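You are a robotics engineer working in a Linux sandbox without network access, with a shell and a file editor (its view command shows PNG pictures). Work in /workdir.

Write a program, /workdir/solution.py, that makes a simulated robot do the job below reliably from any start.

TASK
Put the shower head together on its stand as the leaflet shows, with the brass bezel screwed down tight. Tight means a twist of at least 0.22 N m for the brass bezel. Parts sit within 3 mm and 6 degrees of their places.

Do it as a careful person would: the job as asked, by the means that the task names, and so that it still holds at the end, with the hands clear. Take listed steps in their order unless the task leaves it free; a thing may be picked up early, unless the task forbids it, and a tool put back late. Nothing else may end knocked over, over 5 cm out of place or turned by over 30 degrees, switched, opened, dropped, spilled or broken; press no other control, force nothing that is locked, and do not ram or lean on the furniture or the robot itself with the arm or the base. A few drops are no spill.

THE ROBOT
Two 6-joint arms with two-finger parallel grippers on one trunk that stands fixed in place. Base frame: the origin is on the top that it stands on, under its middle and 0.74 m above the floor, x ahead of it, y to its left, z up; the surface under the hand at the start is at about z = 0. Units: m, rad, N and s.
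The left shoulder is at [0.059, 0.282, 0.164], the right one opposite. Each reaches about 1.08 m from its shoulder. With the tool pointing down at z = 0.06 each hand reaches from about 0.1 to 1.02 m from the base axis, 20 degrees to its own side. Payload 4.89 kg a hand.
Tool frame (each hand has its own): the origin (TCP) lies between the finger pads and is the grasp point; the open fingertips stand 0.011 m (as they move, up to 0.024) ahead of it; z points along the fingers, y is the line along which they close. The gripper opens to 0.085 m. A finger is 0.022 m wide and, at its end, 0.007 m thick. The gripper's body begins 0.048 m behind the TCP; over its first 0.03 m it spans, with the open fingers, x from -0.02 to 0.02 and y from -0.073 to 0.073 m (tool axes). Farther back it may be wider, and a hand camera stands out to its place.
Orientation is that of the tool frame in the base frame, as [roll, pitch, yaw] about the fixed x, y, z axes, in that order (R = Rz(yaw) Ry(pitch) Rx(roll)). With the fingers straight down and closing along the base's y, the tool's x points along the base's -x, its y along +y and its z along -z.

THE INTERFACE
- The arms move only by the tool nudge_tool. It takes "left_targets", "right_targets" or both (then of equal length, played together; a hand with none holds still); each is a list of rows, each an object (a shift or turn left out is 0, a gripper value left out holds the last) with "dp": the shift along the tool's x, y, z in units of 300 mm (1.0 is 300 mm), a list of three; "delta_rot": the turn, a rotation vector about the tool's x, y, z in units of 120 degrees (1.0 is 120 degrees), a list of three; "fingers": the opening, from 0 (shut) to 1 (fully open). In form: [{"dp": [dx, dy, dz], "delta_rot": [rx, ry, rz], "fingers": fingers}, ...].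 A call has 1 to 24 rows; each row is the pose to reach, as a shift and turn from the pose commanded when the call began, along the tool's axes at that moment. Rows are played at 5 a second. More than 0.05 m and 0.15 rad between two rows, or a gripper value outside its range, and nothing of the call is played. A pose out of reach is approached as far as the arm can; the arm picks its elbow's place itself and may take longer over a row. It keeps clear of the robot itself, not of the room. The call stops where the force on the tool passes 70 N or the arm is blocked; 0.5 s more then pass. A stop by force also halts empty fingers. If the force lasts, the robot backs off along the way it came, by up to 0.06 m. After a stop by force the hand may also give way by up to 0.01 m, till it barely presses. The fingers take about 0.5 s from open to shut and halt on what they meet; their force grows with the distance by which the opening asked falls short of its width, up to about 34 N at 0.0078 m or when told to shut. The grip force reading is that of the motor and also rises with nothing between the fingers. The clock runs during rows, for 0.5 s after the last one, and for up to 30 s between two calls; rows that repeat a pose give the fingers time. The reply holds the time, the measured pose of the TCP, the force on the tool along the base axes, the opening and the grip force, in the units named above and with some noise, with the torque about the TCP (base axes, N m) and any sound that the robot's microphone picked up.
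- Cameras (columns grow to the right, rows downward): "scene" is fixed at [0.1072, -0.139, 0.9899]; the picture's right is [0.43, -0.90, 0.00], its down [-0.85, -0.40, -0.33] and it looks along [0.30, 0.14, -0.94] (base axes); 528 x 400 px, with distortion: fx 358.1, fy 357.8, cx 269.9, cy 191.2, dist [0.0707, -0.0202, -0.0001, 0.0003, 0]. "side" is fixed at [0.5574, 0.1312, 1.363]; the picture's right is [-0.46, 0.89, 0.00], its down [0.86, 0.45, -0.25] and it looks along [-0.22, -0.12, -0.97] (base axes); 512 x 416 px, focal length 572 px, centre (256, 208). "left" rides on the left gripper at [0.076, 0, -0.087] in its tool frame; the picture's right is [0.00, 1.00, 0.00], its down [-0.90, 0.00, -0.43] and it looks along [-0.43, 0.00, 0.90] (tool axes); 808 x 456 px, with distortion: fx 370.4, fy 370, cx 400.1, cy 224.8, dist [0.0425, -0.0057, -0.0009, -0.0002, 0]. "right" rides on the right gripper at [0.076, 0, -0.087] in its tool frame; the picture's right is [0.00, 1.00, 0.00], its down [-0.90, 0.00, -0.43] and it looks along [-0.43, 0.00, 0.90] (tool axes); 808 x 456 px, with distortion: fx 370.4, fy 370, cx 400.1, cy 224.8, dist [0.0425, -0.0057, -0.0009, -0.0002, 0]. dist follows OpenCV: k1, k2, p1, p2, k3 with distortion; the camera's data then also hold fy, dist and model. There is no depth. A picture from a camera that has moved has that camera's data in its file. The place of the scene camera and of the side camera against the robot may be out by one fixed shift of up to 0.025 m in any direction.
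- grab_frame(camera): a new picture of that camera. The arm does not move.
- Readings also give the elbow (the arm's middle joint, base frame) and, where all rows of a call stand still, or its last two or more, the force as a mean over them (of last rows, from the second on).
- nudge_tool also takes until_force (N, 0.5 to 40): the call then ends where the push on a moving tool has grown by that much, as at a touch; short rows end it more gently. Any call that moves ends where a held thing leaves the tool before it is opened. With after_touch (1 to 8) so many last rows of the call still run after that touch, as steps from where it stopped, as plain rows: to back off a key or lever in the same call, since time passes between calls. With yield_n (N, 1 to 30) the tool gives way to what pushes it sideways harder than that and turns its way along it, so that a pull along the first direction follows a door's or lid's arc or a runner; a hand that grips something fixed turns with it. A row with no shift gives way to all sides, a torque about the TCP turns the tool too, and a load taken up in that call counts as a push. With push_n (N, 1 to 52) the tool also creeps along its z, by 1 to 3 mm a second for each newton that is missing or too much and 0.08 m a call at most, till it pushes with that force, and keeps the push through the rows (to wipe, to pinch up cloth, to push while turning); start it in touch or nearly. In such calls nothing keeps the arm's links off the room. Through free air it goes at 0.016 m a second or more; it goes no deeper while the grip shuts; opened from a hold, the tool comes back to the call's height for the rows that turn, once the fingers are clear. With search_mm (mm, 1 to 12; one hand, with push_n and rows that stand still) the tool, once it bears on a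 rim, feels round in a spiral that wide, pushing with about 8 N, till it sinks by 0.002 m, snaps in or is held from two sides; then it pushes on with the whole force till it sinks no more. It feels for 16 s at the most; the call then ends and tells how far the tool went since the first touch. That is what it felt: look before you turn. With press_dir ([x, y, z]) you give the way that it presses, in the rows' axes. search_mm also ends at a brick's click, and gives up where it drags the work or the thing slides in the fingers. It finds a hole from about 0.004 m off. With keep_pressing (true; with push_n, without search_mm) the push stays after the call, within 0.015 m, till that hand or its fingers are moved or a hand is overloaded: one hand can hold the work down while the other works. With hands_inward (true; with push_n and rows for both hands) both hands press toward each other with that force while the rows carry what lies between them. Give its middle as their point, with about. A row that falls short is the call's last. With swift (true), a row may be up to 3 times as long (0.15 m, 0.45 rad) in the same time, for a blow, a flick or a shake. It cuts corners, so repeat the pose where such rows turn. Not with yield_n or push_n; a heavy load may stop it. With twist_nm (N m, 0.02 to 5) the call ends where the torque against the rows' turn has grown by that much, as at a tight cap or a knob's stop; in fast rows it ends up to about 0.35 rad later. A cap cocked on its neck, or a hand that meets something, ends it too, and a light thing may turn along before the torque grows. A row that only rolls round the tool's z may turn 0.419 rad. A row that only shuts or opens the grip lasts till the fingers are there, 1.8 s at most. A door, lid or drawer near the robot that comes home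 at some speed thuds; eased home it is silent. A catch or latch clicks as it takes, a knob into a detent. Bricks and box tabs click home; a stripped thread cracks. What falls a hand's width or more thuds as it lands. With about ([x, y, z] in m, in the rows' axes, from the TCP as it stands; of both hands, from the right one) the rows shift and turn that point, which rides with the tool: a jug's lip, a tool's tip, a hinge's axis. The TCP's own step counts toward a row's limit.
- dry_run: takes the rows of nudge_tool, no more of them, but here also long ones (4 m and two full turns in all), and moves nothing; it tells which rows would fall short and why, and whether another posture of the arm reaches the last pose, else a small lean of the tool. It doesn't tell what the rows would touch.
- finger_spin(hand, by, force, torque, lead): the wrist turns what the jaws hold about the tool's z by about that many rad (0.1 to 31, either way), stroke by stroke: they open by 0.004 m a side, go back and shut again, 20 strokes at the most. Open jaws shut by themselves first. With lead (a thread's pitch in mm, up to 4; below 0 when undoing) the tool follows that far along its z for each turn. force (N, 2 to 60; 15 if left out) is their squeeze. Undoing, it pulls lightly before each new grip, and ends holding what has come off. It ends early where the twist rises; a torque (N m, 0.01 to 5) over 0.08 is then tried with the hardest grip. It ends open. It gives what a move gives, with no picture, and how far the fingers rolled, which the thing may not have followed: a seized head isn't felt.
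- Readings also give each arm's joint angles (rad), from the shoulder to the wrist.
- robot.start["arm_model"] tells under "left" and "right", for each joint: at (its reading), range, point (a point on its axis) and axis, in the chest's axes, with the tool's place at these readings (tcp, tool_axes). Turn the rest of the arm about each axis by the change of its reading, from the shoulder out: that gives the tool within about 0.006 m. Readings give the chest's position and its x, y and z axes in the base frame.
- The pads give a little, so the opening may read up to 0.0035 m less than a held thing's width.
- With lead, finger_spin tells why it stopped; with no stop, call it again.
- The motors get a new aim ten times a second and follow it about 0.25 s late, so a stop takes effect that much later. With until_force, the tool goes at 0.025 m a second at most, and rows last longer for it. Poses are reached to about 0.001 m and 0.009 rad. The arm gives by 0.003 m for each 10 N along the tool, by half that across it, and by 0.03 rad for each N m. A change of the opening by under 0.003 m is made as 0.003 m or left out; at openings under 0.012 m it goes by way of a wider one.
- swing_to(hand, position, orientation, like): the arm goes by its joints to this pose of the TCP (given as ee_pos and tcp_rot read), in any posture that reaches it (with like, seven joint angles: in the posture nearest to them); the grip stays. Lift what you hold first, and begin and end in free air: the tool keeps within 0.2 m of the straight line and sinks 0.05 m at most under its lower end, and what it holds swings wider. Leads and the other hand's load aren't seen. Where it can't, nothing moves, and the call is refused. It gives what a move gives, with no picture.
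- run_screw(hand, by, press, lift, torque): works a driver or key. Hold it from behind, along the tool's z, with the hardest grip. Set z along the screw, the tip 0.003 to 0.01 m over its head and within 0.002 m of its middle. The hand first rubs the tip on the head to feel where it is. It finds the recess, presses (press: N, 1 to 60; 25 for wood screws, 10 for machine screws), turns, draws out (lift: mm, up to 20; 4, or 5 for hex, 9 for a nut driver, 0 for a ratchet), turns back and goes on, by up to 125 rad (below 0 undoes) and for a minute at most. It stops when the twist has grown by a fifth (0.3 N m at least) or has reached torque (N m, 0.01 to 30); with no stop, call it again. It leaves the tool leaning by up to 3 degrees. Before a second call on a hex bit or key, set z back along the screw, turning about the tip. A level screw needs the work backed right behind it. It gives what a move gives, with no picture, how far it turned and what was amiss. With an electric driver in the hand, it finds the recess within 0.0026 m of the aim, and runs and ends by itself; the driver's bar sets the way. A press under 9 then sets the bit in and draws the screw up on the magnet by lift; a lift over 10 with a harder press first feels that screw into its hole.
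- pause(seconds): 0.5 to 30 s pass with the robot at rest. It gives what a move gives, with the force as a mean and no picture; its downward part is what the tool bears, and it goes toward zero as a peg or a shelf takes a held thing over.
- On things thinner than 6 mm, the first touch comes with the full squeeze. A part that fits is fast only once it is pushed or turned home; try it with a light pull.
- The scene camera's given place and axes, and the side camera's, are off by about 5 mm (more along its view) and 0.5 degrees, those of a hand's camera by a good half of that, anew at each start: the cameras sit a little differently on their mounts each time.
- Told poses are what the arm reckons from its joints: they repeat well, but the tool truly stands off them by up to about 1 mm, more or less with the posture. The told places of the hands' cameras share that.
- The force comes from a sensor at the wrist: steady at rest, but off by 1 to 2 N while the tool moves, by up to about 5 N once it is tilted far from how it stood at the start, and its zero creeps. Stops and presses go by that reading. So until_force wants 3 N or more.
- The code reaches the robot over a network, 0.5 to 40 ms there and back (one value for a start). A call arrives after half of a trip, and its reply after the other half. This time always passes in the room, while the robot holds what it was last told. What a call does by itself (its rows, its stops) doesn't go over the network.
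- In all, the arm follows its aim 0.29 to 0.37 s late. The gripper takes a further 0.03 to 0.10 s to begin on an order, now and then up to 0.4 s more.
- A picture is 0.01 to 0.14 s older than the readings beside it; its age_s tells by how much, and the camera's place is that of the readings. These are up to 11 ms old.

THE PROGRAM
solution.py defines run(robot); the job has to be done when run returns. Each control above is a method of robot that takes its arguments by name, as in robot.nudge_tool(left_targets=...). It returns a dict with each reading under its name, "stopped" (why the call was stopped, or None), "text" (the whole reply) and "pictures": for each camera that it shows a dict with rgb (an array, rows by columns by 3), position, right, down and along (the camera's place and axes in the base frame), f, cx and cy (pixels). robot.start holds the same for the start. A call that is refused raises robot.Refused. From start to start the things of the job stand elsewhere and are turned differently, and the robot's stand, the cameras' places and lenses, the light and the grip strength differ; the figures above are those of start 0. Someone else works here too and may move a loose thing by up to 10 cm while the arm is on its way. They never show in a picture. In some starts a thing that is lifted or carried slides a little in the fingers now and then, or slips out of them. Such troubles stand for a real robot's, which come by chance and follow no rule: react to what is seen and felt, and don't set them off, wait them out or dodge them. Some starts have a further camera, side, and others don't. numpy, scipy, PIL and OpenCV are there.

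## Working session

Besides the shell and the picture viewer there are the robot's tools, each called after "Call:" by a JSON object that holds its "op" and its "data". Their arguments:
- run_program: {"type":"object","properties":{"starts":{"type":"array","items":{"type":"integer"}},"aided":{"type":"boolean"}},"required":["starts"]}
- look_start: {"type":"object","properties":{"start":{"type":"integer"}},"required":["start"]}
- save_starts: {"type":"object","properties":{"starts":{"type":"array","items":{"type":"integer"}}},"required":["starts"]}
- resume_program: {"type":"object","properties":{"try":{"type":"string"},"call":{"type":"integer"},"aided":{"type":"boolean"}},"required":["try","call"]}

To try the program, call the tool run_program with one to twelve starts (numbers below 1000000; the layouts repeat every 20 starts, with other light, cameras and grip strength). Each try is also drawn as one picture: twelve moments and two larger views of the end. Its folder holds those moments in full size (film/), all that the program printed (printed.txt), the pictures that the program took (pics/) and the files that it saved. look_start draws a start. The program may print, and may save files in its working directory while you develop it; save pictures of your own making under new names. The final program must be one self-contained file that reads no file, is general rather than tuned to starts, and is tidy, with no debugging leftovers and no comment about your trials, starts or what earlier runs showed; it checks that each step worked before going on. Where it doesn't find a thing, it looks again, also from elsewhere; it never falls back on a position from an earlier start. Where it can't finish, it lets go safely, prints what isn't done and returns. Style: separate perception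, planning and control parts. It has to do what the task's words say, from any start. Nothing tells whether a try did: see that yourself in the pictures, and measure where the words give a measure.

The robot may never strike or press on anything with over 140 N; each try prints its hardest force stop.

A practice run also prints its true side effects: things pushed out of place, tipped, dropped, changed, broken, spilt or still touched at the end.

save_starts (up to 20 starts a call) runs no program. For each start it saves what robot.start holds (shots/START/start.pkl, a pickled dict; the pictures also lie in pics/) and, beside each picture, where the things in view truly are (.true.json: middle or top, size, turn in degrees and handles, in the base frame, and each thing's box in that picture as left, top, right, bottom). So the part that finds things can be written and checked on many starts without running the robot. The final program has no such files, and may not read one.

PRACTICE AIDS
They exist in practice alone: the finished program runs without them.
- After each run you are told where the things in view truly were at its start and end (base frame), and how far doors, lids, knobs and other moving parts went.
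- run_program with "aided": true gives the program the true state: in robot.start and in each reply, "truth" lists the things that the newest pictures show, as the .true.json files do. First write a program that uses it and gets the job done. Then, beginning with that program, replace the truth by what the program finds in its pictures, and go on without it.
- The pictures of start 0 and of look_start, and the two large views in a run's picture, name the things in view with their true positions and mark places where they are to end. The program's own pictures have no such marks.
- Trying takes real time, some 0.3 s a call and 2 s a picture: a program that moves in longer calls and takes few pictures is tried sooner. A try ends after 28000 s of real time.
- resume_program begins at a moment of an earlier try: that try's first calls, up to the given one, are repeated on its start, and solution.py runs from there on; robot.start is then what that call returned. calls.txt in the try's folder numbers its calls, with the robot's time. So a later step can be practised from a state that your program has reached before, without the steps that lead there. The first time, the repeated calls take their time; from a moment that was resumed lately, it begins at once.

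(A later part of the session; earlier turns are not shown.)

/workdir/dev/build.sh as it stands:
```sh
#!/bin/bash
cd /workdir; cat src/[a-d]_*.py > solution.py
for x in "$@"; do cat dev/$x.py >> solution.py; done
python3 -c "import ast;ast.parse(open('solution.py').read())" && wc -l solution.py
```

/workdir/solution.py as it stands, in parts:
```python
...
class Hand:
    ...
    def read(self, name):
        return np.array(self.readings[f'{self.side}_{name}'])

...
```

```bash
cd /workdir; dev/build.sh; awk 'length>120{print FILENAME": "FNR": "length}' solution.py; python3 - <<'E'
import ast,re,collections
src=open('solution.py').read()
t=ast.parse(src)
names=collections.Counter(re.findall(r'[A-Za-z_][A-Za-z_0-9]*',src))
defs=set()
for n in ast.walk(t):
    if isinstance(n,(ast.FunctionDef,ast.ClassDef)): defs.add(n.name)
    elif isinstance(n,ast.Name) and isinstance(n.ctx,ast.Store): defs.add(n.id)
    elif isinstance(n,ast.arg): defs.add(n.arg)
    elif isinstance(n,ast.alias): defs.add(n.asname or n.name)
print([d for d in defs if names[d]<2])
print(re.findall(r'open\(|truth|pickle|imwrite|np\.save|time\.',src))
E
cp solution.py /tmp/solution_clean_082.py
```

```text
1243 solution.py
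[]
[]
```

Call:
{"op": "run_program", "data": {"starts": [287,288,289,290,291,292,293,294,295,296,297,298], "aided": false}}

```text
start 287: the program ran to its end; ended at 435 s after 286 calls; force stops 0; side effects: none; picture: runs/082_start287/film.png
truly, at the start (base frame, m): filter screen middle [0.226, 0.061, 0.019], turned -77.0 degrees; swirl insert middle [0.494, 0.018, 0.018], turned 27.0 degrees; nozzle plate middle [0.346, 0.148, 0.018], turned 150.0 degrees; sealing ring middle [0.315, -0.19, 0.021], turned -90.0 degrees; brass bezel middle [0.467, -0.127, 0.018], turned -97.0 degrees; shower head leaflet middle [0.65, -0.092, 0.133], turned -91.0 degrees; shower head board middle [0.37, 0.015, 0.011], turned -90.0 degrees; shower head shell middle [0.335, 0.015, 0.062], turned -90.0 degrees
truly, at the end (base frame, m): filter screen middle [0.335, 0.015, 0.105], turned -77.0 degrees; swirl insert middle [0.335, 0.015, 0.108], turned 27.0 degrees; nozzle plate middle [0.335, 0.015, 0.118], turned 148.0 degrees; sealing ring middle [0.334, 0.015, 0.104], turned -87.0 degrees; brass bezel middle [0.335, 0.015, 0.113], turned -104.0 degrees
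The filter screen is in its place.
The swirl insert is in its place.
The nozzle plate is in its place.
The sealing ring is in its place.
The bezel took a twist of 0.70 N m.
The brass bezel is in its place.

start 288: the program ran to its end; ended at 436 s after 300 calls; force stops 0; side effects: none; picture: runs/082_start288/film.png
truly, at the start (base frame, m): filter screen middle [0.252, -0.149, 0.019], turned 33.0 degrees; swirl insert middle [0.453, -0.065, 0.018], turned 154.0 degrees; nozzle plate middle [0.485, 0.035, 0.018], turned -178.0 degrees; sealing ring middle [0.315, -0.24, 0.021], turned -90.0 degrees; brass bezel middle [0.444, -0.227, 0.018], turned 14.0 degrees; shower head leaflet middle [0.636, 0.001, 0.133], turned -90.0 degrees; shower head shell middle [0.335, -0.035, 0.062], turned -90.0 degrees; shower head board middle [0.37, -0.035, 0.011], turned -90.0 degrees
truly, at the end (base frame, m): filter screen middle [0.335, -0.035, 0.105], turned 34.0 degrees; swirl insert middle [0.335, -0.035, 0.108], turned 153.0 degrees; nozzle plate middle [0.335, -0.036, 0.118], turned 179.0 degrees; sealing ring middle [0.335, -0.036, 0.104], turned -88.0 degrees; brass bezel middle [0.335, -0.035, 0.113], turned 4.0 degrees
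The filter screen is in its place.
The swirl insert is in its place.
The nozzle plate is in its place.
The sealing ring is in its place.
The bezel took a twist of 0.93 N m.
The brass bezel is in its place.

start 289: the program ran to its end; ended at 397 s after 268 calls; force stops 0; side effects: none; picture: runs/082_start289/film.png
truly, at the start (base frame, m): filter screen middle [0.242, 0.027, 0.019], turned -16.0 degrees; swirl insert middle [0.452, -0.047, 0.018], turned 53.0 degrees; nozzle plate middle [0.471, -0.243, 0.018], turned -137.0 degrees; sealing ring middle [0.315, -0.29, 0.021], turned -90.0 degrees; brass bezel middle [0.35, -0.21, 0.018], turned 179.0 degrees; shower head leaflet middle [0.661, -0.005, 0.133], turned -87.0 degrees; shower head shell middle [0.335, -0.085, 0.062], turned -90.0 degrees; shower head board middle [0.37, -0.085, 0.011], turned -90.0 degrees
truly, at the end (base frame, m): filter screen middle [0.335, -0.085, 0.105], turned -16.0 degrees; swirl insert middle [0.335, -0.085, 0.108], turned 51.0 degrees; nozzle plate middle [0.335, -0.084, 0.118], turned -138.0 degrees; sealing ring middle [0.335, -0.084, 0.104], turned -91.0 degrees; brass bezel middle [0.335, -0.085, 0.113], turned 176.0 degrees
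The filter screen is in its place.
swirl insert: the fingers do not hold it
The swirl insert is in its place.
The nozzle plate is in its place.
The sealing ring is in its place.
The bezel took a twist of 0.45 N m.
The brass bezel is in its place.

start 290: the program ran to its end; ended at 352 s after 231 calls; force stops 0; side effects: none; picture: runs/082_start290/film.png
truly, at the start (base frame, m): filter screen middle [0.259, 0.234, 0.019], turned 100.0 degrees; swirl insert middle [0.392, -0.136, 0.018], turned -96.0 degrees; nozzle plate middle [0.405, 0.208, 0.018], turned -64.0 degrees; sealing ring middle [0.265, -0.14, 0.021], turned -90.0 degrees; brass bezel middle [0.448, 0.021, 0.018], turned -14.0 degrees; shower head leaflet middle [0.604, 0.082, 0.133], turned -90.0 degrees; shower head shell middle [0.285, 0.065, 0.062], turned -90.0 degrees; shower head board middle [0.32, 0.065, 0.011], turned -90.0 degrees
truly, at the end (base frame, m): filter screen middle [0.285, 0.064, 0.105], turned 101.0 degrees; swirl insert middle [0.284, 0.065, 0.108], turned -97.0 degrees; nozzle plate middle [0.284, 0.065, 0.118], turned -63.0 degrees; sealing ring middle [0.284, 0.065, 0.104], turned -91.0 degrees; brass bezel middle [0.285, 0.065, 0.113], turned -18.0 degrees
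The filter screen is in its place.
The swirl insert is in its place.
The nozzle plate is in its place.
The sealing ring is in its place.
The bezel took a twist of 0.61 N m.
The brass bezel is in its place.

start 291: the program ran to its end; ended at 413 s after 281 calls; force stops 0; side effects: none; picture: runs/082_start291/film.png
truly, at the start (base frame, m): filter screen middle [0.121, -0.03, 0.019], turned 146.0 degrees; swirl insert middle [0.356, -0.22, 0.018], turned 18.0 degrees; nozzle plate middle [0.289, 0.121, 0.018], turned -168.0 degrees; sealing ring middle [0.215, -0.29, 0.021], turned -90.0 degrees; brass bezel middle [0.34, -0.3, 0.018], turned -90.0 degrees; shower head leaflet middle [0.553, -0.064, 0.133], turned -85.0 degrees; shower head shell middle [0.235, -0.085, 0.062], turned -90.0 degrees; shower head board middle [0.27, -0.085, 0.011], turned -90.0 degrees
truly, at the end (base frame, m): filter screen middle [0.235, -0.085, 0.105], turned 146.0 degrees; swirl insert middle [0.235, -0.085, 0.108], turned 17.0 degrees; nozzle plate middle [0.236, -0.085, 0.118], turned -168.0 degrees; sealing ring middle [0.236, -0.085, 0.104], turned -91.0 degrees; brass bezel middle [0.235, -0.085, 0.113], turned -92.0 degrees
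The filter screen is in its place.
The swirl insert is in its place.
The nozzle plate is in its place.
The sealing ring is in its place.
The bezel took a twist of 0.82 N m.
The brass bezel is in its place.

start 292: the program ran to its end; ended at 517 s after 354 calls; force stops 0; side effects: none; picture: runs/082_start292/film.png
truly, at the start (base frame, m): filter screen middle [0.189, 0.088, 0.019], turned 78.0 degrees; swirl insert middle [0.379, 0.022, 0.018], turned 63.0 degrees; nozzle plate middle [0.38, -0.119, 0.018], turned 29.0 degrees; sealing ring middle [0.215, -0.29, 0.021], turned -90.0 degrees; brass bezel middle [0.225, -0.21, 0.018], turned -74.0 degrees; shower head leaflet middle [0.554, -0.05, 0.133], turned -86.0 degrees
truly, at the end (base frame, m): filter screen middle [0.235, -0.085, 0.105], turned 75.0 degrees; swirl insert middle [0.235, -0.085, 0.108], turned 63.0 degrees; nozzle plate middle [0.235, -0.085, 0.118], turned 33.0 degrees; sealing ring middle [0.235, -0.084, 0.104], turned -91.0 degrees; brass bezel middle [0.235, -0.085, 0.113], turned -84.0 degrees
The filter screen is in its place.
The swirl insert is in its place.
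nozzle plate: the right hand did not get through: stopped in row 5 (right hand): the held thing left the tool; the commanded pose is now the measured one
The nozzle plate is in its place.
The sealing ring is in its place.
brass bezel: it is no longer where it was seen
The bezel took a twist of 0.95 N m.
The brass bezel is in its place.

start 293: the program ran to its end; ended at 383 s after 266 calls; force stops 0; side effects: none; picture: runs/082_start293/film.png
truly, at the start (base frame, m): filter screen middle [0.158, 0.046, 0.019], turned -179.0 degrees; swirl insert middle [0.402, -0.205, 0.018], turned -76.0 degrees; nozzle plate middle [0.356, -0.081, 0.018], turned 27.0 degrees; sealing ring middle [0.215, -0.29, 0.021], turned -90.0 degrees; brass bezel middle [0.31, -0.298, 0.018], turned -19.0 degrees; shower head leaflet middle [0.557, -0.188, 0.133], turned -85.0 degrees; shower head shell middle [0.235, -0.085, 0.062], turned -90.0 degrees; shower head board middle [0.27, -0.085, 0.011], turned -90.0 degrees
truly, at the end (base frame, m): filter screen middle [0.235, -0.085, 0.105], turned -179.0 degrees; swirl insert middle [0.235, -0.085, 0.108], turned -75.0 degrees; nozzle plate middle [0.235, -0.086, 0.118], turned 32.0 degrees; sealing ring middle [0.235, -0.085, 0.104], turned -101.0 degrees; brass bezel middle [0.235, -0.085, 0.113], turned -26.0 degrees
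The filter screen is in its place.
The swirl insert is in its place.
The nozzle plate is in its place.
sealing ring: the right hand did not get through: stopped in row 5 (right hand): the held thing left the tool; the commanded pose is now the measured one
The sealing ring is in its place.
The bezel took a twist of 0.57 N m.
The brass bezel is in its place.

start 294: the program ran to its end; ended at 397 s after 277 calls; force stops 0; side effects: none; picture: runs/082_start294/film.png
truly, at the start (base frame, m): filter screen middle [0.294, 0.207, 0.019], turned -3.0 degrees; swirl insert middle [0.481, 0.095, 0.018], turned 138.0 degrees; nozzle plate middle [0.473, 0.284, 0.018], turned -63.0 degrees; sealing ring middle [0.315, -0.14, 0.021], turned -90.0 degrees; brass bezel middle [0.404, -0.138, 0.018], turned 132.0 degrees; shower head leaflet middle [0.672, 0.152, 0.133], turned -91.0 degrees; shower head shell middle [0.335, 0.065, 0.062], turned -90.0 degrees; shower head board middle [0.37, 0.065, 0.011], turned -90.0 degrees
truly, at the end (base frame, m): filter screen middle [0.335, 0.064, 0.105], turned -3.0 degrees; swirl insert middle [0.336, 0.065, 0.108], turned 136.0 degrees; nozzle plate middle [0.336, 0.065, 0.118], turned -64.0 degrees; sealing ring middle [0.335, 0.065, 0.104], turned -78.0 degrees; brass bezel middle [0.335, 0.065, 0.113], turned 129.0 degrees
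The filter screen is in its place.
The swirl insert is in its place.
The nozzle plate is in its place.
sealing ring: the right hand did not get through: stopped in row 5 (right hand): the held thing left the tool; the commanded pose is now the measured one
The sealing ring is in its place.
The bezel took a twist of 0.36 N m.
The brass bezel is in its place.

start 295: the program ran to its end; ended at 415 s after 281 calls; force stops 0; side effects: none; picture: runs/082_start295/film.png
truly, at the start (base frame, m): filter screen middle [0.263, 0.18, 0.019], turned -141.0 degrees; swirl insert middle [0.445, 0.189, 0.018], turned 3.0 degrees; nozzle plate middle [0.407, -0.019, 0.018], turned 156.0 degrees; sealing ring middle [0.265, -0.14, 0.021], turned -90.0 degrees; brass bezel middle [0.426, -0.139, 0.018], turned 79.0 degrees; shower head leaflet middle [0.603, 0.037, 0.133], turned -86.0 degrees; shower head board middle [0.32, 0.065, 0.011], turned -90.0 degrees; shower head shell middle [0.285, 0.065, 0.062], turned -90.0 degrees
truly, at the end (base frame, m): filter screen middle [0.285, 0.065, 0.105], turned -141.0 degrees; swirl insert middle [0.285, 0.066, 0.108], turned 3.0 degrees; nozzle plate middle [0.285, 0.065, 0.118], turned 157.0 degrees; sealing ring middle [0.285, 0.065, 0.104], turned -90.0 degrees; brass bezel middle [0.285, 0.065, 0.113], turned 71.0 degrees
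filter screen: it is no longer where it was seen
The filter screen is in its place.
The swirl insert is in its place.
The nozzle plate is in its place.
The sealing ring is in its place.
brass bezel: the right hand did not get through: stopped in row 5 (right hand): the held thing left the tool; the commanded pose is now the measured one
The bezel took a twist of 0.77 N m.
The brass bezel is in its place.

start 296: the program ran to its end; ended at 429 s after 287 calls; force stops 0; side effects: none; picture: runs/082_start296/film.png
truly, at the start (base frame, m): filter screen middle [0.395, 0.246, 0.019], turned -73.0 degrees; swirl insert middle [0.446, 0.099, 0.018], turned -73.0 degrees; nozzle plate middle [0.338, 0.135, 0.018], turned -11.0 degrees; sealing ring middle [0.315, -0.19, 0.021], turned -90.0 degrees; brass bezel middle [0.492, -0.028, 0.018], turned -48.0 degrees; shower head leaflet middle [0.674, 0.08, 0.133], turned -91.0 degrees; shower head shell middle [0.335, 0.015, 0.062], turned -90.0 degrees; shower head board middle [0.37, 0.015, 0.011], turned -90.0 degrees
truly, at the end (base frame, m): filter screen middle [0.335, 0.014, 0.105], turned -74.0 degrees; swirl insert middle [0.335, 0.015, 0.108], turned -73.0 degrees; nozzle plate middle [0.335, 0.015, 0.118], turned -11.0 degrees; sealing ring middle [0.335, 0.014, 0.104], turned -90.0 degrees; brass bezel middle [0.335, 0.015, 0.113], turned -55.0 degrees
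The filter screen is in its place.
The swirl insert is in its place.
The nozzle plate is in its place.
The sealing ring is in its place.
The bezel took a twist of 0.56 N m.
The brass bezel is in its place.

start 297: the program ran to its end; ended at 401 s after 281 calls; force stops 0; side effects: none; picture: runs/082_start297/film.png
truly, at the start (base frame, m): filter screen middle [0.233, 0.171, 0.019], turned 115.0 degrees; swirl insert middle [0.361, 0.111, 0.018], turned 131.0 degrees; nozzle plate middle [0.485, 0.072, 0.018], turned 178.0 degrees; sealing ring middle [0.315, -0.24, 0.021], turned -90.0 degrees; brass bezel middle [0.495, -0.069, 0.018], turned 176.0 degrees; shower head leaflet middle [0.656, -0.072, 0.133], turned -94.0 degrees; shower head board middle [0.37, -0.035, 0.011], turned -90.0 degrees; shower head shell middle [0.335, -0.035, 0.062], turned -90.0 degrees
truly, at the end (base frame, m): filter screen middle [0.335, -0.035, 0.105], turned 115.0 degrees; swirl insert middle [0.335, -0.035, 0.108], turned 132.0 degrees; nozzle plate middle [0.335, -0.034, 0.118], turned 178.0 degrees; sealing ring middle [0.335, -0.035, 0.104], turned -95.0 degrees; brass bezel middle [0.335, -0.035, 0.113], turned 163.0 degrees
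The filter screen is in its place.
The swirl insert is in its place.
The nozzle plate is in its place.
The sealing ring is in its place.
brass bezel: the right hand did not get through: stopped in row 1 (right hand): the held thing left the tool; the commanded pose is now the measured one
The bezel took a twist of 0.70 N m.
The brass bezel is in its place.

start 298: the program ran to its end; ended at 415 s after 281 calls; force stops 0; side effects: none; picture: runs/082_start298/film.png
truly, at the start (base frame, m): filter screen middle [0.306, 0.357, 0.015], turned -168.0 degrees; swirl insert middle [0.506, -0.098, 0.018], turned 59.0 degrees; nozzle plate middle [0.474, 0.164, 0.018], turned 69.0 degrees; sealing ring middle [0.315, -0.14, 0.021], turned -90.0 degrees; brass bezel middle [0.493, 0.006, 0.018], turned 74.0 degrees; shower head leaflet middle [0.669, 0.087, 0.133], turned -88.0 degrees; shower head board middle [0.37, 0.065, 0.011], turned -90.0 degrees; shower head shell middle [0.335, 0.065, 0.062], turned -90.0 degrees
truly, at the end (base frame, m): filter screen middle [0.335, 0.065, 0.105], turned -176.0 degrees; swirl insert middle [0.335, 0.065, 0.108], turned 59.0 degrees; nozzle plate middle [0.335, 0.065, 0.118], turned 68.0 degrees; sealing ring middle [0.335, 0.065, 0.104], turned -90.0 degrees; brass bezel middle [0.335, 0.065, 0.113], turned 70.0 degrees
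filter screen: it is no longer where it was seen
The filter screen is in its place.
The swirl insert is in its place.
The nozzle plate is in its place.
The sealing ring is in its place.
The bezel took a twist of 0.73 N m.
The brass bezel is in its place.
```

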